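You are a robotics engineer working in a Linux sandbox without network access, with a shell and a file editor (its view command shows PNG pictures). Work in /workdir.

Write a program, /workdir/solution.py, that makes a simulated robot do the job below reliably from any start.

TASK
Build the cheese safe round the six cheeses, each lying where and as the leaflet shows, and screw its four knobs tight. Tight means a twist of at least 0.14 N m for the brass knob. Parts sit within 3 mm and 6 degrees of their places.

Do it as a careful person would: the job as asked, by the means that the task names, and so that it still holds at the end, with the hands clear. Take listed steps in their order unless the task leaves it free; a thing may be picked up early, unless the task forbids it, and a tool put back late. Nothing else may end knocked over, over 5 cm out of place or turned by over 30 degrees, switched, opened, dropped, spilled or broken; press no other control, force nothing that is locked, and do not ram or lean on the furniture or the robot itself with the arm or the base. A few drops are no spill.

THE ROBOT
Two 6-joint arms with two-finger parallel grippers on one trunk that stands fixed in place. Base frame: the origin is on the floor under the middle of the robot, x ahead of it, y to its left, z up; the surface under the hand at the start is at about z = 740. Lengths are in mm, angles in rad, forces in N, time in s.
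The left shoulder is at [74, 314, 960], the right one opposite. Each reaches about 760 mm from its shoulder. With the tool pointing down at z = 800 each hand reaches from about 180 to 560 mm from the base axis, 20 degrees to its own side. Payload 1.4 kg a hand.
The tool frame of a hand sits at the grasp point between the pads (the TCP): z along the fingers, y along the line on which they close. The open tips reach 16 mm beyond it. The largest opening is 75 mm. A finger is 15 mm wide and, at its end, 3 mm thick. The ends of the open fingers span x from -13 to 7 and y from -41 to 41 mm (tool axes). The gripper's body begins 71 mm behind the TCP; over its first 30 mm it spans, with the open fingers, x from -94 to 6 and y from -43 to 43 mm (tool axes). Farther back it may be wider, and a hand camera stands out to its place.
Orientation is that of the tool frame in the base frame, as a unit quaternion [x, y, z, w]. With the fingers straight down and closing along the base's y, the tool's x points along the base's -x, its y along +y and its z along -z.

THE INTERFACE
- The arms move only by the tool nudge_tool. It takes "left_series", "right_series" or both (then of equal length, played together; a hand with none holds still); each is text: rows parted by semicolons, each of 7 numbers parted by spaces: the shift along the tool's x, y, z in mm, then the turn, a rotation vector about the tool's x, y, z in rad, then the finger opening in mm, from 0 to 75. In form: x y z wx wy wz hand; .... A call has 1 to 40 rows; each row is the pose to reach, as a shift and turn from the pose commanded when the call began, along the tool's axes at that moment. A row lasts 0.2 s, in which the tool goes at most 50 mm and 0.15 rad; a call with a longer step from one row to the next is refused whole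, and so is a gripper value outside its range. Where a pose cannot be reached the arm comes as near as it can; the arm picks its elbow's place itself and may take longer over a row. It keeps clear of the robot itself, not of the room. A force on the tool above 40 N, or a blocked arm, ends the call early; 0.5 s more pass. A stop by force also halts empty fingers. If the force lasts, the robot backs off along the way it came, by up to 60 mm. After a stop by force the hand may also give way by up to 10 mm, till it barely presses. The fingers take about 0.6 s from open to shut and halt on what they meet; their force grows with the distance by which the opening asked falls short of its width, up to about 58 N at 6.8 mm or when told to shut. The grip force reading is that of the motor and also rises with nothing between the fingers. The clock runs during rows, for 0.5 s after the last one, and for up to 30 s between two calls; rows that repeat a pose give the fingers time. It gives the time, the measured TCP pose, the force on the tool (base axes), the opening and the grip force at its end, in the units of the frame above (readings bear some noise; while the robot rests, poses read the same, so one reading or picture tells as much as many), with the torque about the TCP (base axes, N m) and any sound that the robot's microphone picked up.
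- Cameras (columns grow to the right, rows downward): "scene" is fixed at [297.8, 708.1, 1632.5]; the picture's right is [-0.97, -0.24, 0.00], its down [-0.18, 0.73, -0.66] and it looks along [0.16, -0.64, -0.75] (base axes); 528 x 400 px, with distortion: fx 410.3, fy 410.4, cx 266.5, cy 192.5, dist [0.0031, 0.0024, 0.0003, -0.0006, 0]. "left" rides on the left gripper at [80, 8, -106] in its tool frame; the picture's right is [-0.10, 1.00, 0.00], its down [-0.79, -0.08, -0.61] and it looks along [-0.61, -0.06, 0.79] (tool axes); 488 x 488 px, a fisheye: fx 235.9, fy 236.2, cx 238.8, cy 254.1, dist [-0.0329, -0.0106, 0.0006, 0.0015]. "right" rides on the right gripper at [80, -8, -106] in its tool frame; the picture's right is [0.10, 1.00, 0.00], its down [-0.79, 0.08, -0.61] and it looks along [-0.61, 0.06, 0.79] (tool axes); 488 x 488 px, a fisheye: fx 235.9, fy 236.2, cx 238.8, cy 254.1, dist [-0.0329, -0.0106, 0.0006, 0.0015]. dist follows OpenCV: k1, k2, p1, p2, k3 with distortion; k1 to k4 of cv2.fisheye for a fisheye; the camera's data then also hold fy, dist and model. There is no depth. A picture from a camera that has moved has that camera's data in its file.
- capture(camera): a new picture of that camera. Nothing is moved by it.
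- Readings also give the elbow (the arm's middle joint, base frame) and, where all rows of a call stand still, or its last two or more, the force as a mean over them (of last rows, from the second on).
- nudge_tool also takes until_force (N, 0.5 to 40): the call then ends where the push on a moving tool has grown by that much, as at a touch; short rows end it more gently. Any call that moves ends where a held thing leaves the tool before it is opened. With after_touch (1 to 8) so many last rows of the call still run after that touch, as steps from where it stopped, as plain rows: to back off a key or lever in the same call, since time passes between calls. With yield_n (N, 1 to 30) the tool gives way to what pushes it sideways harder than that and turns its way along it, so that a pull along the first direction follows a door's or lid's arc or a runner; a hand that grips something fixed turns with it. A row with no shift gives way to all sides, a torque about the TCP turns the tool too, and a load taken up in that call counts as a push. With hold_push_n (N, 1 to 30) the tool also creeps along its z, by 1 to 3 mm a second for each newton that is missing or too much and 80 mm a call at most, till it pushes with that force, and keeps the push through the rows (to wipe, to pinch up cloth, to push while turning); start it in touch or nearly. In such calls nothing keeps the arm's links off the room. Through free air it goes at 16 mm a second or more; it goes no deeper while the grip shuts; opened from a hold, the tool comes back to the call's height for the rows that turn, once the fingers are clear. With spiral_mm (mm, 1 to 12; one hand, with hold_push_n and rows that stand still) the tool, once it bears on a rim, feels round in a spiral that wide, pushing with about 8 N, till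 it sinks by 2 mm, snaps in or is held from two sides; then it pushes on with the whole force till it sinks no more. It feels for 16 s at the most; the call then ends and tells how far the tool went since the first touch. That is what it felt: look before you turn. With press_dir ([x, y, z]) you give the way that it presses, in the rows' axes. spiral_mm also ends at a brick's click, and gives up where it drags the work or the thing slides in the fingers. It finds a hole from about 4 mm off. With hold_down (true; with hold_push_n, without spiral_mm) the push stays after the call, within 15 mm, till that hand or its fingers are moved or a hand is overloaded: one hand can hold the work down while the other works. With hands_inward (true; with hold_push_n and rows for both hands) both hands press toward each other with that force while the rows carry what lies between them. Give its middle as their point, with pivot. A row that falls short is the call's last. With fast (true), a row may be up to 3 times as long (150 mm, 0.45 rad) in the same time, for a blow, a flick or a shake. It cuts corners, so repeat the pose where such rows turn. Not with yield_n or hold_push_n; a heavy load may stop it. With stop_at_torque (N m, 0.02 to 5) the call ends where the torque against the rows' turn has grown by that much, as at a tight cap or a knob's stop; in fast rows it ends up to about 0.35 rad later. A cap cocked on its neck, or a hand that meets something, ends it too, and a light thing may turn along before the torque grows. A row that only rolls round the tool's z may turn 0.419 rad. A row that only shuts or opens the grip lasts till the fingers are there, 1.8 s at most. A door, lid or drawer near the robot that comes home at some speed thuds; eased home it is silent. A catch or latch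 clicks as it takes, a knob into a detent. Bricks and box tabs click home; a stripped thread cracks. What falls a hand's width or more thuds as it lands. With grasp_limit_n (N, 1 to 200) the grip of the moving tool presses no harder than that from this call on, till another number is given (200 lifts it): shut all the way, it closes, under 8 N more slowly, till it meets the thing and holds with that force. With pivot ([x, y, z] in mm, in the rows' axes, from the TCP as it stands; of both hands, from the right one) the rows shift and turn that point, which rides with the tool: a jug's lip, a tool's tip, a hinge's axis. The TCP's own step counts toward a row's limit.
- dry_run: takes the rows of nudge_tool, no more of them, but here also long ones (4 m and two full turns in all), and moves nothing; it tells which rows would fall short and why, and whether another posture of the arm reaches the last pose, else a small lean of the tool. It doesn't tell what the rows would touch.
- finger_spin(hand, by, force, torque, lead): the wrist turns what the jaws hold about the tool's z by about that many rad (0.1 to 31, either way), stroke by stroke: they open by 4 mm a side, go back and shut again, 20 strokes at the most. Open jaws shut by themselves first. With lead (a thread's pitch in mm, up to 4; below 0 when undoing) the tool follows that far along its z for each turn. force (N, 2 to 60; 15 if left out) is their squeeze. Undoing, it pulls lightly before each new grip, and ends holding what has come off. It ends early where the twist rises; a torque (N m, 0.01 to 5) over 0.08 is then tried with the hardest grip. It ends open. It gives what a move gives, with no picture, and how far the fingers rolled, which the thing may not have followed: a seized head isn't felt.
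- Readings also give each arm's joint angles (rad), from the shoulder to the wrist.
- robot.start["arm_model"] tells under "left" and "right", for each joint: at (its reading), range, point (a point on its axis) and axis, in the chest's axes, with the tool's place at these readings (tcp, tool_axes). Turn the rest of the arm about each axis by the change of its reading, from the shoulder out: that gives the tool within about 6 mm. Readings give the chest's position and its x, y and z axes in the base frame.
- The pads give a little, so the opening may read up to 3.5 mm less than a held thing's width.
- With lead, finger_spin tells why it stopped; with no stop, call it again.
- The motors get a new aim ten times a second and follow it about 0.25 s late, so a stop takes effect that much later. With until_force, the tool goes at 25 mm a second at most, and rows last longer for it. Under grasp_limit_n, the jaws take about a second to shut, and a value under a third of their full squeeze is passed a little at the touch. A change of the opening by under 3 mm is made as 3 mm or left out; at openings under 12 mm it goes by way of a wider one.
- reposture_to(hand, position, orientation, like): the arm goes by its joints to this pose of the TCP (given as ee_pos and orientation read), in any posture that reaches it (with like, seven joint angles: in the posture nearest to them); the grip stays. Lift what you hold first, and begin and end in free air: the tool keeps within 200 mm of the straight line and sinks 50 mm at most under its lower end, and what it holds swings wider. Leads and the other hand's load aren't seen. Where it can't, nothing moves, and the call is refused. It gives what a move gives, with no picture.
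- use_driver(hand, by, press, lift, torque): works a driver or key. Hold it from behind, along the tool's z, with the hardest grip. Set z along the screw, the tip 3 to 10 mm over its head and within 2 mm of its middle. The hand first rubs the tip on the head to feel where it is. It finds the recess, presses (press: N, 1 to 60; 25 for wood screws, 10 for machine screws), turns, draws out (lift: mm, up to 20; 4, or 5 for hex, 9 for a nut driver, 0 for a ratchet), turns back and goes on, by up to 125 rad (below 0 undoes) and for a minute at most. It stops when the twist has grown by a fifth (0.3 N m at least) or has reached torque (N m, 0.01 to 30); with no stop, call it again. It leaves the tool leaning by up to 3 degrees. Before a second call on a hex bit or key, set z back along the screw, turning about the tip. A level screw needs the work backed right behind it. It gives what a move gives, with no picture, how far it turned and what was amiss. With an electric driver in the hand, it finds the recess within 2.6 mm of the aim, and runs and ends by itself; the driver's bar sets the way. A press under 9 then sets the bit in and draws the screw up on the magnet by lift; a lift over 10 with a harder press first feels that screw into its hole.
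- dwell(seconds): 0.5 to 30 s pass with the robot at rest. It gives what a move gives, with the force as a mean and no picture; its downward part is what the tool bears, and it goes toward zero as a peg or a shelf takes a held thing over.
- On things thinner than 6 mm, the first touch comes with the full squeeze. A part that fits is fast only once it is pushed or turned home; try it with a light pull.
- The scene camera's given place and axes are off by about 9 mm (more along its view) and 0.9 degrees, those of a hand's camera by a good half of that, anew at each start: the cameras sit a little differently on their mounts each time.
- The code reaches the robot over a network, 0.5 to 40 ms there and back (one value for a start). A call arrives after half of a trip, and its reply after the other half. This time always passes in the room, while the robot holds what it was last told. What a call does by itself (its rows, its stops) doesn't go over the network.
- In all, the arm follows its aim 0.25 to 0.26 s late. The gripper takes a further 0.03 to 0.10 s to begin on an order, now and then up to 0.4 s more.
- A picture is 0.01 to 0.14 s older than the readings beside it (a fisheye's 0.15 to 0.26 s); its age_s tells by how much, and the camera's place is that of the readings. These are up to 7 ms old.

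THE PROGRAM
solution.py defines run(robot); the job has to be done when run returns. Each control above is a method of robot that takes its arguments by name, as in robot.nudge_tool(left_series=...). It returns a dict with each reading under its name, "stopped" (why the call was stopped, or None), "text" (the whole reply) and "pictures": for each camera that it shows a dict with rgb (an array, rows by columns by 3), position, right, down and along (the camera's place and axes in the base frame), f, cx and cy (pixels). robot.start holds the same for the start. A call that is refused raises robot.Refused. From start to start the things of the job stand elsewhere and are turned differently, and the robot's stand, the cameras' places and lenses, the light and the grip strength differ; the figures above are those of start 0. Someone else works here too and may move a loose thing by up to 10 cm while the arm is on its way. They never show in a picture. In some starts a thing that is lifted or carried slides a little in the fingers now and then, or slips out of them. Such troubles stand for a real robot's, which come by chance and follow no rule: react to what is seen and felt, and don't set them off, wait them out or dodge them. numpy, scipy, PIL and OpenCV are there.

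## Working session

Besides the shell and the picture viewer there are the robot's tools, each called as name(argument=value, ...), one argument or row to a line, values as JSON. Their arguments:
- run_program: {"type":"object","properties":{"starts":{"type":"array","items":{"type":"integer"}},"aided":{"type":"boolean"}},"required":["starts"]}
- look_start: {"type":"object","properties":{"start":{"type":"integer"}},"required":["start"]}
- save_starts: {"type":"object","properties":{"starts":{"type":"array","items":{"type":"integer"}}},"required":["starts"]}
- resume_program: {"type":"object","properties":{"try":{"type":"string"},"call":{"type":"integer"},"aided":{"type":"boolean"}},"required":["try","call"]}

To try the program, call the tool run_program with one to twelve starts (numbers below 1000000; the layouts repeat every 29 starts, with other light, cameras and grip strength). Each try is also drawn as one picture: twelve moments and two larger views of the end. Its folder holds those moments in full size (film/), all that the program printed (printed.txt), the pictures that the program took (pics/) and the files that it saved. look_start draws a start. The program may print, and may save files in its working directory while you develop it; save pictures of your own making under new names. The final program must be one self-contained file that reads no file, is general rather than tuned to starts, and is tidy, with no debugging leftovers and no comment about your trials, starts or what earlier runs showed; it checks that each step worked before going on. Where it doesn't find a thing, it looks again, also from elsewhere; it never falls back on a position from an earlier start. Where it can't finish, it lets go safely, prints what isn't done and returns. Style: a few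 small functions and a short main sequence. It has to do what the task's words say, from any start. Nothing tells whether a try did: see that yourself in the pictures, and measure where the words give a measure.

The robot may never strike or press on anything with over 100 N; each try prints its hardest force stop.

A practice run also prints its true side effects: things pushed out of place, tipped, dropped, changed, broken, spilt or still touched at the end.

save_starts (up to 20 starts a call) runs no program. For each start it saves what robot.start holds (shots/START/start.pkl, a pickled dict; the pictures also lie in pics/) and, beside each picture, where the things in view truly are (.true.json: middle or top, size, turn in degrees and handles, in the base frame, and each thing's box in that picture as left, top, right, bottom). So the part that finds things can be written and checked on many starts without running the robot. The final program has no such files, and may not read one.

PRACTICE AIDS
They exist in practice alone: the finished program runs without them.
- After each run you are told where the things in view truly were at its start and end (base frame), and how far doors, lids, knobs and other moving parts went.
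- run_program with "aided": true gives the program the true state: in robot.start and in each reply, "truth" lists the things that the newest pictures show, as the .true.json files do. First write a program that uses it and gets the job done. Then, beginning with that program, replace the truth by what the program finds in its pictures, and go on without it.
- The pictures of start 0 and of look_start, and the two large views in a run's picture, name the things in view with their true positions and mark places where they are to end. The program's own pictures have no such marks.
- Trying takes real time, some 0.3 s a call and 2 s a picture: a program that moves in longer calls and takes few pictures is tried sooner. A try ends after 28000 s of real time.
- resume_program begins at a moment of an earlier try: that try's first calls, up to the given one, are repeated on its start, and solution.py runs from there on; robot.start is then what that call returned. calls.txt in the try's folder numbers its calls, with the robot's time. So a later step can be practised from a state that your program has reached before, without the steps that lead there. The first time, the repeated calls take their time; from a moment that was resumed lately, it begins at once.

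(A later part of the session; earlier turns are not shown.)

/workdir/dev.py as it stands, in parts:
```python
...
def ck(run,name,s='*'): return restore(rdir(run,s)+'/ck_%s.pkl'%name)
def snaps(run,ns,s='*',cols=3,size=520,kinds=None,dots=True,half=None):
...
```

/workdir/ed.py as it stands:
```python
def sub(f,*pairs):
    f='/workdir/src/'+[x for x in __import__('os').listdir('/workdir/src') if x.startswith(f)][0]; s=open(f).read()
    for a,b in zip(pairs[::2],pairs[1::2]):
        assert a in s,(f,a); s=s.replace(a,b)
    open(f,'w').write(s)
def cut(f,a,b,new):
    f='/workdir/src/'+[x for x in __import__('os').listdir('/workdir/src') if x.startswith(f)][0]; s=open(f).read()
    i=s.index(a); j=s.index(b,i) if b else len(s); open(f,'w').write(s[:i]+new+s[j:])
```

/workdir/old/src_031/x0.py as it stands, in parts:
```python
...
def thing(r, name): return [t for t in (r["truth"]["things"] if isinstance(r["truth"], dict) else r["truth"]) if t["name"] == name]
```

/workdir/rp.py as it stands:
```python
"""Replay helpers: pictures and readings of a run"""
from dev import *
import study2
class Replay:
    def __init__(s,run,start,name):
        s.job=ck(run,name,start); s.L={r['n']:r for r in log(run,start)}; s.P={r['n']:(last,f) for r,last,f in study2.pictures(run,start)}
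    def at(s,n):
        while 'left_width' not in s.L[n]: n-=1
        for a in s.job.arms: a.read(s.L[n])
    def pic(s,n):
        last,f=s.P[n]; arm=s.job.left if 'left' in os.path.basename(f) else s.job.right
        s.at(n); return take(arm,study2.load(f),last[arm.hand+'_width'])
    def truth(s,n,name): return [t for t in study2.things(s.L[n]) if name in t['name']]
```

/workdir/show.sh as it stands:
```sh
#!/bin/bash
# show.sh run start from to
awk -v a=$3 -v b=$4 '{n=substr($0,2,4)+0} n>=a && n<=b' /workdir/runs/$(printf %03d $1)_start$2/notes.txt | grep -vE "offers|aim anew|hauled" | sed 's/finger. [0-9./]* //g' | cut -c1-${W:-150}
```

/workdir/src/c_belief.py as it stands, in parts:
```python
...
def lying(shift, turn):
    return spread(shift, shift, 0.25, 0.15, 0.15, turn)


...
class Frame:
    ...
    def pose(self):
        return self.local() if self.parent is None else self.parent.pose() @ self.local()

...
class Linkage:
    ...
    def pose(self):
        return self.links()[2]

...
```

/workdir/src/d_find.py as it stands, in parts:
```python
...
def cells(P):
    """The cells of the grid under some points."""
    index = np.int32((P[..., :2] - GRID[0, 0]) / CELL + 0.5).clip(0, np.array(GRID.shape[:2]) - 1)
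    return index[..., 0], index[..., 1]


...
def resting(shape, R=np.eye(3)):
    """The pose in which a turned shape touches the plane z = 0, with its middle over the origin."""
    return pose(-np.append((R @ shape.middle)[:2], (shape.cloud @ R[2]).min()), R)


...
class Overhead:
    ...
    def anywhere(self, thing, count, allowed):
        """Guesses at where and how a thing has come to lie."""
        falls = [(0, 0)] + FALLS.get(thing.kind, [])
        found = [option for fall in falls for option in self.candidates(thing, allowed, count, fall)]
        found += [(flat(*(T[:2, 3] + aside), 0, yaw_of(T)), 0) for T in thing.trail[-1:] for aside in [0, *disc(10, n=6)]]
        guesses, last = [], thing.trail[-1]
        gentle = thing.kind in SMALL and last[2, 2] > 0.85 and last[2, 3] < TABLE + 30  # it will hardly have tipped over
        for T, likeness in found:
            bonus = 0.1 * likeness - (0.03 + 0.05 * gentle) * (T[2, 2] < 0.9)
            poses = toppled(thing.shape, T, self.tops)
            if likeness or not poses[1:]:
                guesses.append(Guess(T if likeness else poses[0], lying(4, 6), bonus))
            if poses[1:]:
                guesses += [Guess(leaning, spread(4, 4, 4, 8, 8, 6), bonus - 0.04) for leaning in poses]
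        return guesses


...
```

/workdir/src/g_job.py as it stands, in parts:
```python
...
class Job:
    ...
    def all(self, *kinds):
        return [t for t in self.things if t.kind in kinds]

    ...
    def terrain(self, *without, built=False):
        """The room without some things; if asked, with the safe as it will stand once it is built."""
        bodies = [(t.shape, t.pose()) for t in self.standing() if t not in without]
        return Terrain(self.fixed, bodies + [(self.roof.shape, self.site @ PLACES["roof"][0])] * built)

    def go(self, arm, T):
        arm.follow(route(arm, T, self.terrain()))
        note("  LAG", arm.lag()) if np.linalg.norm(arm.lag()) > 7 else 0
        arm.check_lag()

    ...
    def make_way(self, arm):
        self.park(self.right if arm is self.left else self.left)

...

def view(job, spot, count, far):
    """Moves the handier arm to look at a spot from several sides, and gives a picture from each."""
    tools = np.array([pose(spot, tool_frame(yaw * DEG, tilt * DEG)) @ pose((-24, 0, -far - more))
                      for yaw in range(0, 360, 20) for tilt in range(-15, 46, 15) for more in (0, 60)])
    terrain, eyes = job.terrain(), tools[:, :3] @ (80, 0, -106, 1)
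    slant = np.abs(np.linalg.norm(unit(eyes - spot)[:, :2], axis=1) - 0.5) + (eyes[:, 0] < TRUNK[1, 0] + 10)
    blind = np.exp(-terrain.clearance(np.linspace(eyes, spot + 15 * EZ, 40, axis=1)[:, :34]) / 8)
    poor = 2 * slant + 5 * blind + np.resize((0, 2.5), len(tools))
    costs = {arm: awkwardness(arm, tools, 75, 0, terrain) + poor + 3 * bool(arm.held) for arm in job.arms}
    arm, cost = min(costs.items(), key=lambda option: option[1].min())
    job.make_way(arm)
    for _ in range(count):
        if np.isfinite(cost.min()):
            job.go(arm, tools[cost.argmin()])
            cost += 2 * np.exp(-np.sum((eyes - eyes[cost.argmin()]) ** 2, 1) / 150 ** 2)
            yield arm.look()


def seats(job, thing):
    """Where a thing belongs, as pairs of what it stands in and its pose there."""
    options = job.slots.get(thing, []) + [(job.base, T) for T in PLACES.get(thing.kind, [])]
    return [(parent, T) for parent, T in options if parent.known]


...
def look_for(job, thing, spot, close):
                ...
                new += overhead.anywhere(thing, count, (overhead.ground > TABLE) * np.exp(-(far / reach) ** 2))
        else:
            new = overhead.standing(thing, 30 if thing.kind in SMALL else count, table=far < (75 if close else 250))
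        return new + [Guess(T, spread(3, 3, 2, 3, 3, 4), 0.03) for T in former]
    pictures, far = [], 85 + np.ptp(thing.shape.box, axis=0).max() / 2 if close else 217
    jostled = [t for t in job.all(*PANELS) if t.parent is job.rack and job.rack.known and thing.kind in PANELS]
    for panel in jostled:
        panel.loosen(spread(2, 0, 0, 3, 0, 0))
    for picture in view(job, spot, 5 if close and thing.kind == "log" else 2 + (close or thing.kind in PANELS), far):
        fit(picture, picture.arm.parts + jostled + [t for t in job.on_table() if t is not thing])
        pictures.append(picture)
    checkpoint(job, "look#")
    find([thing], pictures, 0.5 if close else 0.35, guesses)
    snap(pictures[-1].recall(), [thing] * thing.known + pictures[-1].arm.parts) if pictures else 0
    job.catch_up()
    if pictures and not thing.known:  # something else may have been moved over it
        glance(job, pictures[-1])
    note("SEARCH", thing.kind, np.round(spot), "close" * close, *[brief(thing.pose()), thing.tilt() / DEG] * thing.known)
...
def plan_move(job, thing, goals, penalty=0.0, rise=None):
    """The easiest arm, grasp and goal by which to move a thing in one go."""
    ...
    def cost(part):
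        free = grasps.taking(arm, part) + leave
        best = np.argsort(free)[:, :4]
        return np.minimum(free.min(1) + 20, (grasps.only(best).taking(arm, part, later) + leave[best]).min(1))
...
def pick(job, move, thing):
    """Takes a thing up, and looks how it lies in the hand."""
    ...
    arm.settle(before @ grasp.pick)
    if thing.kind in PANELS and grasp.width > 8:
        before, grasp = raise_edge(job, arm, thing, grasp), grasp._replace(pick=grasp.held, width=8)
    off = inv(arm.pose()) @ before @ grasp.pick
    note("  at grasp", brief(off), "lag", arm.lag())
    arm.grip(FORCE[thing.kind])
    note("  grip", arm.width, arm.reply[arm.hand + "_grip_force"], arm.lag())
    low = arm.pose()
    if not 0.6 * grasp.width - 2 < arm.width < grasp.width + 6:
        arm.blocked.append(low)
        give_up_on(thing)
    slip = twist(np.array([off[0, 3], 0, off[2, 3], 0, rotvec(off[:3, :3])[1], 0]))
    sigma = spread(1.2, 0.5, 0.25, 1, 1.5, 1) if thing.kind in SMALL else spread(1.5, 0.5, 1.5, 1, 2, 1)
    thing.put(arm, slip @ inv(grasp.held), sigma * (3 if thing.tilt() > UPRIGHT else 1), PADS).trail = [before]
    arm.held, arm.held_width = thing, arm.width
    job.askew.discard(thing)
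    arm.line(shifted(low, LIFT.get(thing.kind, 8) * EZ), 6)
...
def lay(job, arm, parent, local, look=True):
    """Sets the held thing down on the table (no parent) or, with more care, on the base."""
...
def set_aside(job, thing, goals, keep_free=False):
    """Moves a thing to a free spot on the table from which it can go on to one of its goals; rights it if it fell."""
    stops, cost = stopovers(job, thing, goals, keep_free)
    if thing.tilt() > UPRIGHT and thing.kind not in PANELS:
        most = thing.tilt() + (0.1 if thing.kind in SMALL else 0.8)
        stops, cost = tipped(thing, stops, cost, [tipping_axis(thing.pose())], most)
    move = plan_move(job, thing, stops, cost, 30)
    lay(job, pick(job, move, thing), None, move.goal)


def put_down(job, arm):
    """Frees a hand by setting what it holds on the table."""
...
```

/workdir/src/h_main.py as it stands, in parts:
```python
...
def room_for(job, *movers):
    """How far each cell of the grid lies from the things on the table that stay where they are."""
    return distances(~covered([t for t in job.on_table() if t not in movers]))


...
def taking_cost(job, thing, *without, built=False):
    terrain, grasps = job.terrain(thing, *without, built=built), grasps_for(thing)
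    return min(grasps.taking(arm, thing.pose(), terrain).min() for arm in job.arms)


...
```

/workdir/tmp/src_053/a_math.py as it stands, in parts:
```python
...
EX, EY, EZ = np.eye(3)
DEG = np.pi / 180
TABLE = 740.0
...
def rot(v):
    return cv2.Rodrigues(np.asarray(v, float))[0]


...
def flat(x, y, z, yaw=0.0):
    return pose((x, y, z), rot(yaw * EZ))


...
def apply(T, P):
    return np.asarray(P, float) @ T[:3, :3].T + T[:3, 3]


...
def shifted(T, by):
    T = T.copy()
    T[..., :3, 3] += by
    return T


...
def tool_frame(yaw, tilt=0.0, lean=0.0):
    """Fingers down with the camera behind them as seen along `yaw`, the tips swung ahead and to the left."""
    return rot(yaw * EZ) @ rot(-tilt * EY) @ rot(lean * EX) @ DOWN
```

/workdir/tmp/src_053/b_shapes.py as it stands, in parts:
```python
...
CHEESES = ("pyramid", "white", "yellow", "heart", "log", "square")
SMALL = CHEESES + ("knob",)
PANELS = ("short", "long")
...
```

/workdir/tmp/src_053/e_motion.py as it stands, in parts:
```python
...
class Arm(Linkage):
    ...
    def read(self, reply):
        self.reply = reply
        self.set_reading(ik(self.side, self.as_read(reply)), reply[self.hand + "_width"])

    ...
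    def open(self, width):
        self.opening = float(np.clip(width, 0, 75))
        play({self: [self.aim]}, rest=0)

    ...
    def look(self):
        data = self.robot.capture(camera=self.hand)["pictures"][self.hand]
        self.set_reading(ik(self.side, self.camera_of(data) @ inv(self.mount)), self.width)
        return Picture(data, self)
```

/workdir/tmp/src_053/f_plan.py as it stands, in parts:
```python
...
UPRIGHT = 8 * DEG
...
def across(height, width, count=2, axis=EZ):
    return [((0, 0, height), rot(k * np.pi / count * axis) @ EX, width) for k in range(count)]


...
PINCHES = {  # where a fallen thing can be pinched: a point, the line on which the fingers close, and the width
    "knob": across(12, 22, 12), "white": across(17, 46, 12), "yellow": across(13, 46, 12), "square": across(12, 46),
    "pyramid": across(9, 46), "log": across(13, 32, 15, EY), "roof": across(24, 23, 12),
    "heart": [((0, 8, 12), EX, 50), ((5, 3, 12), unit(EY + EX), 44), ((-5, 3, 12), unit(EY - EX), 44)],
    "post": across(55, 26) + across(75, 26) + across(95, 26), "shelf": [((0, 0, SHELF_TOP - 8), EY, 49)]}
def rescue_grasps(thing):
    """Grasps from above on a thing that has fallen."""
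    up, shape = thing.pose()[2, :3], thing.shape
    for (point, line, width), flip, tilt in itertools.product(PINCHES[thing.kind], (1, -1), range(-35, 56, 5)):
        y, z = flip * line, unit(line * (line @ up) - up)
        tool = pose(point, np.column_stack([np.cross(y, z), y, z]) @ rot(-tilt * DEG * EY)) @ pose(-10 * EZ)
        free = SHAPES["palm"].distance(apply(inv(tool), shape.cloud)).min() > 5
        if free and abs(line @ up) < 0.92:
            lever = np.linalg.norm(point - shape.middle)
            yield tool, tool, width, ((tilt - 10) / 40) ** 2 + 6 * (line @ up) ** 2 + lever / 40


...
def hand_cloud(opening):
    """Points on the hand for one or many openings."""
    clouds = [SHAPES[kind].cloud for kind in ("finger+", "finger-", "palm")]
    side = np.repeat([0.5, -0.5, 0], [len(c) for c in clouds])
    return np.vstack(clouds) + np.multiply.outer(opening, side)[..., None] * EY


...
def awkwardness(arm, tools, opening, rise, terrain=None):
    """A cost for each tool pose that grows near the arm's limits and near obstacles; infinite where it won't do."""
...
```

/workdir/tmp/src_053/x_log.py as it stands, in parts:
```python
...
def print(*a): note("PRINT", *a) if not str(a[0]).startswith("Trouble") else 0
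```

```bash
cd /workdir && export OMP_NUM_THREADS=1 && cat > tmp/t2.py <<'EOF'
import re,glob,numpy as np
M=[];W=[];H=[]
for f in sorted(glob.glob('runs/0[45]*_start*/notes.txt')):
    if int(f[5:8])<46: continue
    N=open(f).read().split('\n'); k=None
    for l in N:
        b=l[12:].strip()
        if b.startswith('PICK'): k=b.split()[1]; st=0; tilt=float(b.split(']')[1].split()[0])
        if k!='knob': continue
        if b.startswith('see') and st==0: M.append((float(b.split()[2][:-1]),round(tilt),f[5:-10],l[1:5])); st=1
        if b.startswith('grip') and st==1: W.append((float(b.split()[1]),round(tilt),f[5:-10],l[1:5])); st=2
        if b.startswith('see') and st==2: H.append((float(b.split()[2][:-1]),round(tilt),f[5:-10],l[1:5])); st=3
print(len(M),sorted(M)[:14]); print(sorted(W)[:4],sorted(W)[-10:]); print(sorted(H)[:10]); print([m for m in M if m[1]>10])
EOF
python tmp/t2.py | sed "s/_start/ /g; s/'//g" | cut -c1-1200; sed -n 149,236p src/f_plan.py
```

```text
293 [(0.01, 0, 054 161,  832), (0.42, 0, 054 165,  853), (0.52, 0, 051 140,  705), (0.63, 0, 048 12, 1036), (0.63, 0, 053 158, 1024), (0.63, 1, 054 163,  135), (0.66, 0, 053 151,  807), (0.67, 0, 054 166,  745), (0.67, 0, 054 166,  770), (0.67, 90, 048 12,  164), (0.68, 0, 048 13,  976), (0.68, 0, 048 16,  104), (0.68, 0, 050 26,   73), (0.68, 0, 050 27,   88)]
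[(20.5, 0, 051 133,  890), (20.5, 0, 054 163,  897), (20.5, 90, 054 163,  918), (20.6, 0, 048 14,  162)] [(21.2, 0, 054 166,  750), (21.2, 0, 054 166,  775), (21.2, 0, 054 166,  816), (21.3, 0, 051 133,  695), (21.3, 0, 051 133,  838), (21.3, 0, 054 162,  680), (21.3, 0, 054 163, 1052), (21.4, 0, 053 154,  970), (21.4, 0, 054 159,  796), (26.6, 0, 054 165,  856)]
[(0.3, 0, 054 165,  859), (0.39, 0, 054 166,  778), (0.44, 0, 048 13,  984), (0.45, 0, 051 140,  712), (0.46, 0, 048 12, 1070), (0.46, 0, 053 158,  971), (0.49, 0, 053 151,  777), (0.5, 0, 051 136,  893), (0.51, 0, 048 19,  943), (0.51, 0, 050 26,  100)]
[(0.67, 90, 048 12,  164), (0.72, 90, 048 12, 1001), (0.76, 90, 048 16,  126), (0.76, 90, 051 142,  110), (0.74, 90, 051 142,  130), (0.82, 90, 054 152,  723), (0.68, 90, 054 163,  915), (0.72, 87, 054 163,  943), (0.71, 90, 054 165,  110)]
TRUNK = np.array([(0, 0, 829), (163, 432, 38)])  # the middle and half size of the robot's beam, which overhangs the table


class Terrain:
    """Height maps, a cell to the mm, of all that stands in the room; each is widened by one of the margins."""

    def __init__(self, fixed, bodies):
        top = fixed.copy()
        solids = [apply(T, s.rings.reshape(-1, 3)) for shape, T in bodies for s in shape.solids if len(s.rings) > 1]
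        for P in sorted(solids, key=lambda P: P[:, 2].max()):
            cv2.fillConvexPoly(top, cv2.convexHull(np.int32(P[:, 1::-1] - GRID[0, 0, ::-1] + 0.5)), P[:, 2].max())
        self.maps = [cv2.dilate(top, cv2.getStructuringElement(cv2.MORPH_ELLIPSE, (2 * m + 1,) * 2)) for m in MARGINS]

    def clearance(self, P, drop=0.0):
        """The widest margin that each cloud of points keeps, if they all sank by `drop`."""
        i, j = (np.clip(P[..., k] - GRID[0, 0, k] + 0.5, 0, self.maps[0].shape[k] - 1).astype(int) for k in (0, 1))
        to_trunk = np.max([np.abs(P[..., k] - TRUNK[0, k]) - TRUNK[1, k] for k in range(3)], 0).min(-1).clip(0)
        return np.take((0, *MARGINS), sum((top[i, j] < P[..., 2] - drop).all(-1) for top in self.maps)).clip(0, to_trunk)


def hand_cloud(opening):
    """Points on the hand for one or many openings."""
    clouds = [SHAPES[kind].cloud for kind in ("finger+", "finger-", "palm")]
    side = np.repeat([0.5, -0.5, 0], [len(c) for c in clouds])
    return np.vstack(clouds) + np.multiply.outer(opening, side)[..., None] * EY


HAND_SAG = np.clip(0.06 * np.linalg.norm(hand_cloud(0) - 16 * EZ, axis=1), 0.5, 8)


def wrist_cloud(arm, tools):
    """For each tool pose, points under the wrist's motor, which stands out away from the shoulder."""
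    wrists = tools[:, :3] @ (*WRIST, 1)
    outward = unit(np.cross(tools[:, :3, 2], np.cross(EZ, wrists - (60, 300 * arm.side, 0))))
    return (wrists + 45 * outward)[:, None] + np.vstack([-30 * EZ, disc(25, n=10) @ np.eye(2, 3) - 15 * EZ])


def above(tools, by):
    """Poses drawn back from grasps: upward along the pads, and a little along the fingers."""
    return shifted(tools, by * unit(EZ - tools[..., :3, 1] * tools[..., 2:3, 1] - 0.8 * tools[..., :3, 2]))


def retreat(arm, T, by):
    """The pose drawn back from a grasp by this much, or as far as the arm reaches."""
    tools = np.array([above(T, part * by) for part in np.linspace(0.1, 1, 10)])
    return tools[max(np.minimum.accumulate(arm.reach(tools) > 0.03).sum() - 1, 0)]


def awkwardness(arm, tools, opening, rise, terrain=None):
    """A cost for each tool pose that grows near the arm's limits and near obstacles; infinite where it won't do."""
    margin = np.min([arm.reach(T) for T in (tools, shifted(tools, rise * EZ), above(tools, 35))], 0)
    cost = np.where(margin > 0.05, 0.15 / np.maximum(margin, 0.05), np.inf)
    for T in arm.blocked:
        cost += 4 * (np.linalg.norm((tools - T)[..., :3, :] * (200, 200, 200, 1), axis=(-1, -2)) < 130)
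    if terrain:
        fits = np.isfinite(cost)
        cloud = hand_cloud(np.broadcast_to(opening, cost.shape)[fits])
        room = np.min([terrain.clearance(placed(cloud, T), HAND_SAG) for T in (tools[fits], above(tools[fits], 20))], 0)
        free = (room > 0) & (terrain.clearance(wrist_cloud(arm, tools[fits])) >= 7)
        cost[fits] += np.where(free, 8 / np.maximum(room, 1), np.inf)
    return cost


def arm_balls(arm, q):
    """Centres of balls of 50 mm radius that cover an arm and its hand."""
    points, axes, T = arm.links_at(q)
    hand = [(-44, 0, -125), (-44, 0, -75), (-10, 0, -30), (25, 0, -125), (85, 0, -120)]
    return np.vstack([link_balls(points, axes)[0], apply(T, hand)])


def path_room(arm, path, terrain):
    """The least clearance along a path, as a share of what is wanted there; less is wanted near its ends."""
    tools, cloud = np.array([arm.links_at(q)[2] for q in path]), hand_cloud(max(arm.width, arm.opening))
    if arm.held:
        cloud = np.vstack([cloud, apply(arm.held.local(), arm.held.shape.cloud)])
    P = placed(cloud, tools)
    at_ends = np.max([m * (terrain.clearance(P[[0, -1]], m) >= m) for m in MARGINS], 0)
    wanted = np.min(0.12 * np.linalg.norm(P[:, None] - P[[0, -1]], axis=3).max(2) + 0.5 * at_ends, 1)
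    room = np.minimum(terrain.clearance(P, np.minimum(wanted, 15)[:, None]), terrain.clearance(wrist_cloud(arm, tools)))
    share = room / np.clip(wanted, 0.1, 12)
    for other in arm.belief.arms:
        if other is not arm:
            mine = np.concatenate([P[:, ::8], [arm_balls(arm, q) for q in path]], 1)
            apart = np.linalg.norm(mine[:, :, None] - arm_balls(other, other.q), axis=3).min(2) - 50
            apart[:, P[:, ::8].shape[1]:] -= 50
            share = np.minimum(share, apart.min(1) / np.clip(wanted, 0.1, 25))
    return share[wanted > 1.5].min(initial=1)
```

```bash
cd /workdir && export OMP_NUM_THREADS=1 && cat > tmp/e1.py <<'EOF'
import sys; sys.path.insert(0,'/workdir')
from ed import *
sub('g_','def view(job, spot, count, far):\n    """Moves the handier arm to look at a spot from several sides, and gives a picture from each."""',
 'def view(job, spot, count, far, variety=2):\n    """Moves a hand to look at a spot from several sides, and gives a picture from each."""',
 'poor = 2 * slant + 5 * blind +','poor = 2 * slant + (3 + variety) * blind +',
 'if not 0.6 * grasp.width - 2 < arm.width < grasp.width + 6:','if not 0.6 * grasp.width - 2 < arm.width < grasp.width + (1.5 if thing.kind == "knob" else 6):',
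 '''    for picture in view(job, spot, 5 if close and thing.kind == "log" else 2 + (close or thing.kind in PANELS), far):
''','''    count = {"log": 5, "knob": 4}.get(thing.kind, 3) if close or thing.kind in PANELS else 2
    for picture in view(job, spot, count, far, 6 if thing.kind in SMALL else 2):
''')
cut('g_','    costs = {arm: awkwardness(arm, tools, 75','def seats(','''    cost = np.array([awkwardness(arm, tools, 75, 0, terrain) + poor + 3 * bool(arm.held) for arm in job.arms])
    for n in range(count):
        k, best = np.unravel_index(cost.argmin(), cost.shape)
        if np.isfinite(cost[k, best]):
            job.make_way(job.arms[k])
            job.go(job.arms[k], tools[best])
            cost += variety * np.exp(-np.sum((eyes - eyes[best]) ** 2, 1) / 150 ** 2)
            cost[1 - k] += 4 * (n == 0)
            yield job.arms[k].look()


''')
sub('d_','gentle = thing.kind in SMALL and','gentle = thing.kind in CHEESES and')
EOF
python tmp/e1.py; cat > tmp/t3.py <<'EOF'
import sys; sys.path.insert(0,'/workdir')
from rp import *
import dev
base=list(PINCHES['knob'])
def costs(job,k):
    out=[]
    for extra in ([],[((0,0,11),EZ,22)]):
        PINCHES['knob']=base+extra; out.append(taking_cost(job,k))
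    return out
for s,p in ((159,(489,-91,91)),(165,(585,64,-146))):
    job=ck(54,'failed',s); k=[t for t in job.all('knob') if t.losses][0]
    for a in job.arms: a.blocked=[]
    def put(x,y,yaw): k.put(None,flat(x,y,TABLE,yaw*DEG)@resting(k.shape,rot(90*DEG*EY)),lying(1,1))
    put(*p); print(s,costs(job,k))
    room=room_for(job,k); rng=np.random.default_rng(0); R=[]
    while len(R)<70:
        x,y=job.base.pose()[:2,3]+rng.normal(0,150,2)
        if not (room[cells(np.array([x,y]))]>11 and job.table[cells(np.array([x,y]))]): continue
        yaw=rng.uniform(0,360); put(x,y,yaw); R.append((x,y,yaw,room[cells(np.array([x,y]))],*costs(job,k)))
    R=np.array(R); print(np.isinf(R[:,4:]).mean(0)); print(job.base.pose()[:2,3]); print(R[np.isinf(R[:,5])][:,:4].round().astype(int).tolist())
EOF
python tmp/t3.py
```

```text
159 [np.float64(inf), np.float64(inf)]
[0.53 0.37]
[357.43 -57.9 ]
[[168, -151, 1, 86], [171, -168, 311, 83], [514, -77, 45, 57], [493, -44, 359, 37], [219, -127, 234, 40], [206, -89, 49, 52], [581, -247, 116, 153], [180, -157, 146, 74], [258, 82, 273, 21], [395, 97, 320, 34], [250, 35, 221, 17], [244, 155, 24, 14], [484, -47, 87, 29], [144, -19, 199, 115], [135, -13, 137, 123], [134, 189, 114, 113], [604, -250, 115, 175], [117, 52, 26, 143], [164, -129, 32, 91], [273, -188, 313, 11], [136, 123, 176, 115], [740, -107, 175, 275], [145, -182, 353, 111], [211, -61, 271, 49], [214, 26, 210, 50], [237, -101, 118, 23]]
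165 [np.float64(inf), np.float64(4.6928410844637725)]
[0.43 0.37]
[443.42 -63.74]
[[579, -50, 359, 37], [476, -215, 140, 29], [546, 87, 344, 34], [638, -177, 348, 97], [333, -26, 350, 14], [548, -177, 303, 11], [552, 63, 155, 15], [642, -66, 345, 99], [716, -71, 184, 122], [581, 96, 317, 11], [581, -8, 345, 40], [652, -11, 188, 43], [606, -71, 278, 66], [564, -135, 140, 26], [650, -43, 314, 74], [359, -194, 313, 11], [682, -252, 66, 165], [571, -164, 287, 32], [857, 92, 153, 105], [624, 32, 293, 23], [598, -37, 31, 54], [400, -202, 63, 17], [587, -81, 9, 49], [565, -9, 154, 23], [585, 44, 141, 43], [563, -136, 73, 26]]
```

```bash
cd /workdir && export OMP_NUM_THREADS=1 && grep -n "^def tool_frame" -A6 src/a_math.py && cat > tmp/t3.py <<'EOF'
import sys; sys.path.insert(0,'/workdir')
from rp import *
import dev
def rough(leans,tilts,width=26):
    rows=[]
    for yaw,tilt,lean in itertools.product(range(0,360,10),tilts,leans):
        R=tool_frame(yaw*DEG,tilt*DEG,lean*DEG); T=pose(R=R)@pose(-10*EZ)
        low=apply(T,hand_cloud(width+10))[:,2].min()
        T=shifted(T,max(-9-low,0)*EZ); rows.append(T)
    return np.array(rows)
sets=[rough((0,),range(-35,56,10)),rough((0,),range(-35,76,10)),rough((0,12,-12),range(-35,76,10)),rough((0,12,-12,22,-22),range(-35,76,10))]
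print([S[:,2,3].max() for S in sets])
for s,p in ((159,(489,-91,91)),(165,(585,64,-146))):
    job=ck(54,'failed',s); k=[t for t in job.all('knob') if t.losses][0]
    for a in job.arms: a.blocked=[]
    k.known=False; terrain=job.terrain(k)
    def costs(x,y): return [min(awkwardness(a,shifted(S,(x,y,751)),36,10,terrain).min() for a in job.arms) for S in sets]
    print(s,costs(*p[:2]))
    room=room_for(job,k); rng=np.random.default_rng(0); R=[]
    while len(R)<70:
        x,y=job.base.pose()[:2,3]+rng.normal(0,150,2)
        if not (room[cells(np.array([x,y]))]>11 and job.table[cells(np.array([x,y]))]): continue
        yaw=rng.uniform(0,360); R.append((x,y,room[cells(np.array([x,y]))],*costs(x,y)))
    R=np.array(R); print(np.isinf(R[:,3:]).mean(0)); print(job.base.pose()[:2,3]); print(R[np.isinf(R[:,-1])][:,:3].round().astype(int).tolist())
EOF
python tmp/t3.py
```

```text
151:def tool_frame(yaw, tilt=0.0, lean=0.0):
152-    """Fingers down with the camera behind them as seen along `yaw`, the tips swung ahead and to the left."""
153-    return rot(yaw * EZ) @ rot(-tilt * EY) @ rot(lean * EX) @ DOWN
154-
155-
[np.float64(9.961946980917455), np.float64(59.88036243155556), np.float64(61.485167708943926), np.float64(63.82783992305139)]
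159 [np.float64(2.2860119998430903), np.float64(2.2860119998430903), np.float64(1.1531854764238552), np.float64(1.1531854764238552)]
[0.24 0.24 0.24 0.23]
[357.43 -57.9 ]
[[168, -151, 86], [219, -127, 40], [206, -89, 52], [250, 35, 17], [144, -19, 115], [135, -13, 123], [134, 189, 113], [604, -250, 175], [117, 52, 143], [164, -129, 91], [136, 123, 115], [740, -107, 275], [145, -182, 111], [211, -61, 49], [214, 26, 50], [237, -101, 23]]
165 [np.float64(2.3307763048946892), np.float64(2.3307763048946892), np.float64(2.1848775506096545), np.float64(1.3938705476199622)]
[0.17 0.17 0.16 0.11]
[443.42 -63.74]
[[579, -50, 37], [333, -26, 14], [548, -177, 11], [581, -8, 40], [564, -135, 26], [857, 92, 105], [565, -9, 23], [563, -136, 26]]
```

```bash
cd /workdir && export OMP_NUM_THREADS=1 && cat > tmp/e1.py <<'EOF'
import sys; sys.path.insert(0,'/workdir')
from ed import *
sub('f_','''    up, shape = thing.pose()[2, :3], thing.shape
    for (point, line, width), flip, tilt in itertools.product(PINCHES[thing.kind], (1, -1), range(-35, 56, 5)):
''','''    up, shape, pinches = thing.pose()[2, :3], thing.shape, PINCHES[thing.kind]
    if thing.kind == "knob":  # it is so squat that any level pinch will do to fetch it out of a tight spot
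        pinches = pinches + [(shape.middle, line @ thing.pose()[:3, :3], 28) for _, line, _ in across(0, 0, 18)]
    for (point, line, width), flip, tilt in itertools.product(pinches, (1, -1), range(-35, 56, 5)):
''','''            lever = np.linalg.norm(point - shape.middle)
            yield tool, tool, width, ((tilt - 10) / 40) ** 2 + 6 * (line @ up) ** 2 + lever / 40
''','''            lever, rough = np.linalg.norm(point - shape.middle), width > pinches[0][2]
            yield tool, tool, width, ((tilt - 10) / 40) ** 2 + 6 * (line @ up) ** 2 + lever / 40 + 15 * rough
''')
sub('g_','''    move = plan_move(job, thing, stops, cost, 30)
    lay(job, pick(job, move, thing), None, move.goal)
''','''    move, rolled = plan_move(job, thing, stops, cost, 30), thing.kind == "knob" and thing.tilt() > UPRIGHT
    arm = pick(job, move, thing)
    return put_down(job, arm) if rolled else lay(job, arm, None, move.goal)
''')
EOF
python tmp/e1.py; grep -n "^def plan_move" -A22 src/g_job.py; cat src/x7.py; cat src/x5.py
```

```text
287:def plan_move(job, thing, goals, penalty=0.0, rise=None):
288-    """The easiest arm, grasp and goal by which to move a thing in one go."""
289-    terrain, grasps, best = job.terrain(thing), grasps_for(thing), Move(np.inf, None, None, None)
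290-    for arm in job.arms:
291-        take = grasps.taking(arm, thing.pose(), terrain)
292-        usable = grasps.only(np.isfinite(take))
293-        before = take[np.isfinite(take)] + np.reshape(penalty, (-1, 1)) + np.zeros((len(goals), 1))
294-        bound = before + in_parts(lambda part: usable.leaving(arm, part[:, None], rise=rise), goals)
295-        for chunk in np.array_split(np.argsort(bound, None), bound.size // 100 + 1):
296-            k, g = np.unravel_index(chunk, bound.shape) if bound.size else ([], [])
297-            if not len(k) or bound[k[0], g[0]] + 0.4 > best.cost or np.isinf(bound[k[0], g[0]]):
298-                break
299-            cost = before[k, g] + usable.only(g).leaving(arm, goals[k], terrain, rise)
300-            if cost.min() < best.cost:
301-                best = Move(cost.min(), arm, usable.only(g[cost.argmin()]), goals[k[cost.argmin()]])
302-    return best
303-
304-
305-def least_distance(distance, thing, poses):
306-    """The least value of a map under a thing, for each pose."""
307-    cloud = np.vstack([thing.shape.cloud * (k, k, 0) for k in (1, 0.5)])
308-    return distance[cells(placed(cloud[np.unique(cloud // 12, axis=0, return_index=True)[1]], poses))].min(-1)
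309-
def true_of(kind):
    T = Spy.robot.last.get("truth") or []
    T = T["things"] if isinstance(T, dict) else T
    return [(np.round(t["centre"]), t["foot_top_z"], t["yaw"]) for t in T if kind in t["name"]]
def experiment(robot, job):
    job = Job(robot); survey(job); checkpoint(job, "survey")
    job.site = job.base.pose(); job.rack_home = job.rack.pose()
    rng = np.random.default_rng(int(abs(job.base.pose()[1, 3]) * 100))
    def drop(job):
        thing = min(job.all(*PANELS), key=lambda t: t.pose()[0, 3] - 1000 * (t.parent is None))
        if thing.parent and turn_rack(job, thing): recover(job)
        room = np.minimum(room_for(job, thing), distances(job.table))
        flats = np.array([flat(rng.uniform(280, 600), rng.uniform(-100, 600), 744, rng.uniform(0, 6.3)) for _ in range(1500)])
        box = np.array([(x, y, 0) for x in np.linspace(-1, 1, 7) * thing.shape.high[0] for y in np.linspace(-125, 10, 6)])
        spare = room[cells(placed(box, flats))].min(1)
        best = np.argsort(-spare)[:150]
        move = plan_move(job, thing, flats[best] @ pose(R=rot(14 * DEG * EX)), 100 / np.clip(spare[best], 1, 25), 30)
        arm = pick(job, move, thing); job.go(arm, holding(arm, move.goal, 30)); arm.line(holding(arm, move.goal))
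        arm.open(30); arm.held = None; thing.put(None, move.goal, np.zeros(6)); thing.lose(); arm.line(shifted(arm.pose(), 50 * EZ))
        checkpoint(job, "drop#")
        return thing
    for n in range(1):
        try:
            thing = persist(job, drop)
            try: search(job, thing)
            finally: job.left.look(); note("EXP TRUE", true_of(thing.kind), thing.middle().round())
            checkpoint(job, "found#")
            job.site = flat(400, 0, TABLE, yaw_of(job.base.pose()))
            recover(job); note("EXP OK")
        except (Hopeless, Trouble) as trouble:
            note("EXP NOT DONE", trouble); checkpoint(job, "failed#")
            job.left.look()
            return
SPOTS = SPOTS[5:6]
def true_of(kind):
    T = Spy.robot.last.get("truth") or []
    T = T["things"] if isinstance(T, dict) else T
    return [(np.round(t["centre"]), t["foot_top_z"], t["yaw"]) for t in T if kind in t["name"]]
def experiment(robot, job):
    job = Job(robot); survey(job); checkpoint(job, "survey")
    job.site = flat(400, 0, TABLE, yaw_of(job.base.pose())); job.rack_home = job.rack.pose()
    rng = np.random.default_rng(int(abs(job.base.pose()[1, 3]) * 100))
    def drop(job):
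        things = sorted([t for t in job.all(*PANELS) if t.parent is job.rack], key=lambda t: t.pose()[0, 3])
        thing = things[0]
        if turn_rack(job, thing): recover(job)
        goals = np.array([flat(rng.uniform(330, 480), rng.uniform(-50, 120), 890, rng.uniform(0, 6.3)) for _ in range(40)])
        move = plan_move(job, thing, goals, 1.0 * np.arange(40), 10)
        arm = pick(job, move, thing); path = route(arm, holding(arm, move.goal), job.terrain())
        k = int(rng.uniform(6, 22)); arm.follow(path[:k])
        arm.opening = arm.width + 12; arm.follow(path[k - 1:k + 3]); arm.grip(20); note("EXP DROP", thing.kind, k, brief(thing.pose())); draw_back(job, arm)
        checkpoint(job, "drop#")
        return thing
    for n in range(4):
        try:
            thing = persist(job, drop)
            try: search(job, thing)
            finally: job.left.look(); note("EXP TRUE", true_of(thing.kind), thing.middle().round())
            checkpoint(job, "found#")
            persist(job, lambda job: 0); note("EXP OK")
        except (Hopeless, Trouble) as trouble:
            note("EXP NOT DONE", trouble); checkpoint(job, "failed#")
            if job.missing() or any(arm.held for arm in job.arms): return
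            for t in job.fallen(): t.kind = "stuck"
            for arm in job.arms: draw_back(job, arm)
    stand_clear(job)
SPOTS = SPOTS[5:6]
```

```bash
cd /workdir && sed -n 1,22p src/x_log.py | cut -c1-220; for s in 149:515:526 149:672:690 152:620:636 166:655:666; do IFS=: read a b c <<< $s; echo == $s; W=170 ./show.sh 54 $a $b $c | sed 's/  */ /g' | grep -v "CHECKPOINT\|step\| base 0\.[0-9]*/[0-9]* \(shelf\|post\)" | head -16; done
```

```text
import pickle, time, os, io, json
class Spy:
    def __init__(s, robot, n=0): s.r, s.start, s.Refused, s.log, s.n = robot, robot.start, robot.Refused, [robot.start], n
    def __getattr__(s, name):
        def call(**kw):
            s.n += 1
            r = getattr(s.r, name)(**kw); k = dict(r, call=name, args=kw, n=s.n)
            k.pop("pictures", None)
            if "t" in r: Spy.t = r["t"]
            if r.get("stopped") or "out of reach" in r.get("text", ""): note("!!", r.get("stopped"), [l for l in r["text"].split("\n") if "reach" in l])
            s.log.append(k); s.last = r; return r
        return call
Spy.t, Spy.robot = 0, None
T0 = time.time()
np.set_printoptions(precision=2, suppress=True, linewidth=200)
def note(*a):
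    with open("notes.txt", "a") as f:
        f.write("[%4d %5.0f] " % (Spy.robot.n, Spy.t) + " ".join(str(round(float(x), 2) if isinstance(x, (float, np.floating)) else x) for x in a) + "\n")
Picture.__getstate__ = lambda s: {k: v for k, v in s.__dict__.items() if k != "rgb"}
Picture.__setstate__ = lambda s, d: s.__dict__.update(d, rgb=cv2.GaussianBlur(d["raw"].astype(np.float32), (0, 0), 0.6))
== 149:515:526
[ 517 923] try -0.0 0.0 [ -0.6 -0.7 113.1 -0.2 0.1 -0.1]
[ 522 928] see right 0.71: short 0.74/74 
[ 522 928] -> [ -0.4 -0.1 104.6 -0.2 0.3 0. ] [1.38 1.57 0.73]
[ 524 930] see right 0.68: short 0.74/36 
[ 524 930] trouble a corner of the panel has missed its groove
== 149:672:690
[ 675 1143] see left 0.60: long 0.62/101 
[ 675 1143] -> [ 1.7 3.2 106.1 0.5 0.2 0.3] [ 0.39 1.29 -4.55]
[ 677 1145] see left 0.53: long 0.55/104 
[ 679 1150] see left 0.46: long 0.60/93 WIDE4 0.45 
[ 679 1150] see left 0.40: shelf 0.65/77 white 0.16/26 heart 0.60/60 log 0.58/63 post 0.29/76 short 0.63/52 long 0.50/61 base 0.12/24 square 0.52/12 pyramid 0.14/4 WID
[ 679 1150] trouble the long has slid too far in the fingers
[ 683 1158] see left 0.66: long 0.68/97 
[ 683 1158] trouble the long has slid too far in the fingers
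[ 684 1161] TROUBLE the long has slid too far in the fingers
[ 685 1162] PUT DOWN long [ 552. -130. 740. -0. -0. -90.]
[ 687 1166] see left 0.66: long 0.68/99 
== 152:620:636
[ 622 1085] at grasp [-0.1 -1.2 -0.4 -0.2 0. -0. ] lag [-2.37 -0.62 -0.12]
[ 623 1086] grip 7.4 29.7 [-1.77 0.14 -0.27]
[ 626 1090] see left 0.81: panel rack 0.84/99 long 0.80/91 short 0.81/130 long 0.78/50 
[ 627 1090] see left 0.62: short 0.76/100 WIDE3 0.61 
[ 627 1090] in hand [-0.7 -0.44 6.53 0.18 1.89 0.04] lag [-1.35 -0.14 2.08] 7.4 29.3
[ 629 1096] see left 0.76: short 0.78/106 
[ 629 1096] trouble the short has slid too far in the fingers
[ 632 1098] see left 0.79: short 0.81/105 
[ 632 1098] trouble the short has slid too far in the fingers
[ 633 1100] TROUBLE the short has slid too far in the fingers
[ 634 1101] PUT DOWN short [552. 122. 740. 0. 0. -60.]
[ 636 1108] see left 0.70: short 0.84/106 WIDE1 0.61 
== 166:655:666
[ 655 1111] try 0.0 -0.0 [ 0.4 0.3 113.2 -0. -0.2 -0.1]
[ 662 1118] see right 0.59: long 0.61/106 
[ 662 1118] -> [ -2.9 -0.6 105.9 -0.3 0.4 -0.2] [-1.64 -0.89 -3.55]
[ 664 1120] see right 0.56: long 0.70/106 WIDE2 0.52 
[ 664 1120] trouble a corner of the panel has missed its groove
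```

```bash
cd /workdir && export OMP_NUM_THREADS=1 && W=130 ./show.sh 54 149 668 684 | sed 's/  */ /g' | grep -v CHECK; python - <<'EOF'
import sys; sys.path.insert(0,'/workdir')
from dev import *
snaps(54,[522,524,675,677,679,683],149,cols=3,size=480)
EOF
```

```text
[ 668 1136] try -0.16 -1.29 [ 0.9 0.8 113.9 0. 0.1 0.1]
[ 669 1137] step [-0.33 0.23 1.16] [ 1.43 -0.92 0.8 ]
[ 670 1138] step [-0.24 -0.06 -0.24] [ 1.53 -0.78 0.21]
[ 671 1139] step [ 0.03 -0.15 -1.73] [ 1.23 -0.69 -0.29]
[ 672 1140] step [ 1.4 -0.96 -1.95] [-0.16 0.1 -2.05]
[ 673 1142] step [ 1.46 -1.46 -2.73] [-0.25 0.59 -3.25]
[ 674 1143] step [ 0.85 -2.15 -3.34] [ 0.35 1.28 -4.64]
[ 675 1143] see left 0.60: long 0.62/101 
[ 675 1143] see left 0.54: base 0.42/33 shelf 0.63/78 pyramid 0.10/10 white 0.22/21 heart 0.57/62 log 0.57/67 square 0.65/30 po
[ 675 1143] -> [ 1.7 3.2 106.1 0.5 0.2 0.3] [ 0.39 1.29 -4.55]
[ 677 1145] see left 0.53: long 0.55/104 
[ 677 1145] see left 0.51: base 0.43/34 shelf 0.61/69 pyramid 0.12/10 white 0.19/21 heart 0.56/60 log 0.58/66 square 0.64/33 po
[ 679 1150] see left 0.46: long 0.60/93 WIDE4 0.45 
[ 679 1150] see left 0.40: shelf 0.65/77 white 0.16/26 heart 0.60/60 log 0.58/63 post 0.29/76 short 0.63/52 long 0.50/61 base 0
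[ 679 1150] trouble the long has slid too far in the fingers
[ 683 1158] see left 0.66: long 0.68/97 
[ 683 1158] see left 0.53: base 0.50/15 shelf 0.64/70 white 0.15/20 heart 0.60/59 log 0.69/46 post 0.33/76 short 0.65/53 long 0
[ 683 1158] trouble the long has slid too far in the fingers
[ 684 1161] TROUBLE the long has slid too far in the fingers
```

View /workdir/tmp/m.png

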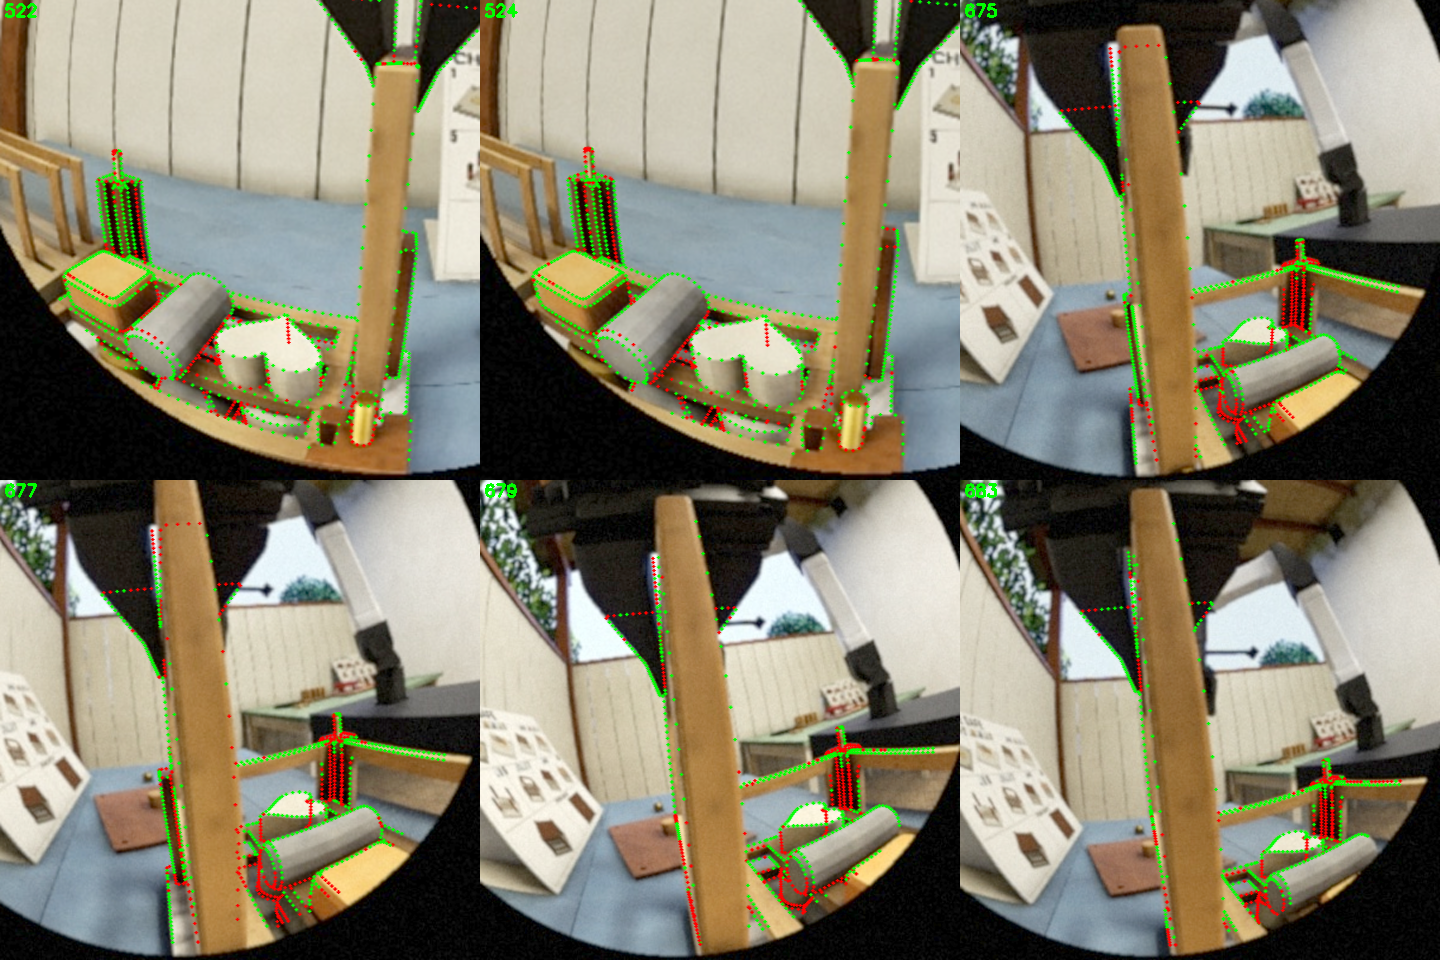

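```bash
cd /workdir && cat > tmp/t2.py <<'EOF'
import re,glob,numpy as np
np.set_printoptions(precision=1,suppress=True,linewidth=170)
vec=lambda s:[np.array(x.split(),float) for x in re.findall(r'\[([-\d. e]+)\]',s)]
E=[]
for f in sorted(glob.glob('runs/0[45]*_start*/notes.txt')):
    if int(f[5:8])<46: continue
    N=[l for l in open(f).read().split('\n')]; k=None
    for i,l in enumerate(N):
        b=l[12:].strip()
        if b.startswith('PICK'): k=b.split()[1]
        if k not in('short','long'): continue
        if b.startswith('try'): S=[]
        if b.startswith('step'): S.append(np.r_[tuple(vec(b))])
        if b.startswith('->') and S:
            nx=[x[12:].strip() for x in N[i+1:i+12] if not x[12:].strip().startswith('see')][0]
            if nx.startswith('try'): continue
            m=float([x[12:].split() for x in N[i-2:i] if 'see' in x][0][2][:-1])
            E.append((nx.startswith('home'),vec(b)[0][2],S[-1][5],S[-1][5]-S[0][5],S[-1][2],m,f[5:-10],l[1:5]))
print(len(E))
for e in E:
    if not e[0]: print('BAD',np.array(e[1:5]),*e[5:])
G=np.array([e[1:6] for e in E if e[0]])
for th in (-2,-2.5,-3,-3.5,-4,-4.5): print(th,(G[:,1]<th).sum(),(G[:,2]<th).sum())
print((G[:,3]>-4.6).sum(), G[G[:,3]>-4.6])
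EOF
python tmp/t2.py
```

```text
237
BAD [105.8  -4.6  -4.5  -3.9] 0.63 048_start13  866
BAD [103.    2.1   1.3  -6.9] 0.65 048_start13  884
BAD [105.1  -2.2  -2.9  -4.9] 0.7 048_start14  619
BAD [105.7  -2.4  -3.5  -4.6] 0.75 050_start26  646
BAD [103.7  -0.8  -1.   -5.7] 0.6 050_start27  684
BAD [104.8  -3.1  -2.2  -5.4] 0.52 050_start27  703
BAD [105.9  -3.5  -3.5  -4.9] 0.54 050_start27  902
BAD [104.6   0.8  -0.4  -5.3] 0.71 054_start149  522
BAD [106.1  -4.6  -5.4  -3.3] 0.6 054_start149  675
BAD [105.9  -3.4  -4.4  -3.8] 0.59 054_start166  662
-2 4 5
-2.5 3 3
-3 2 3
-3.5 1 2
-4 1 2
-4.5 1 2
0 []
```

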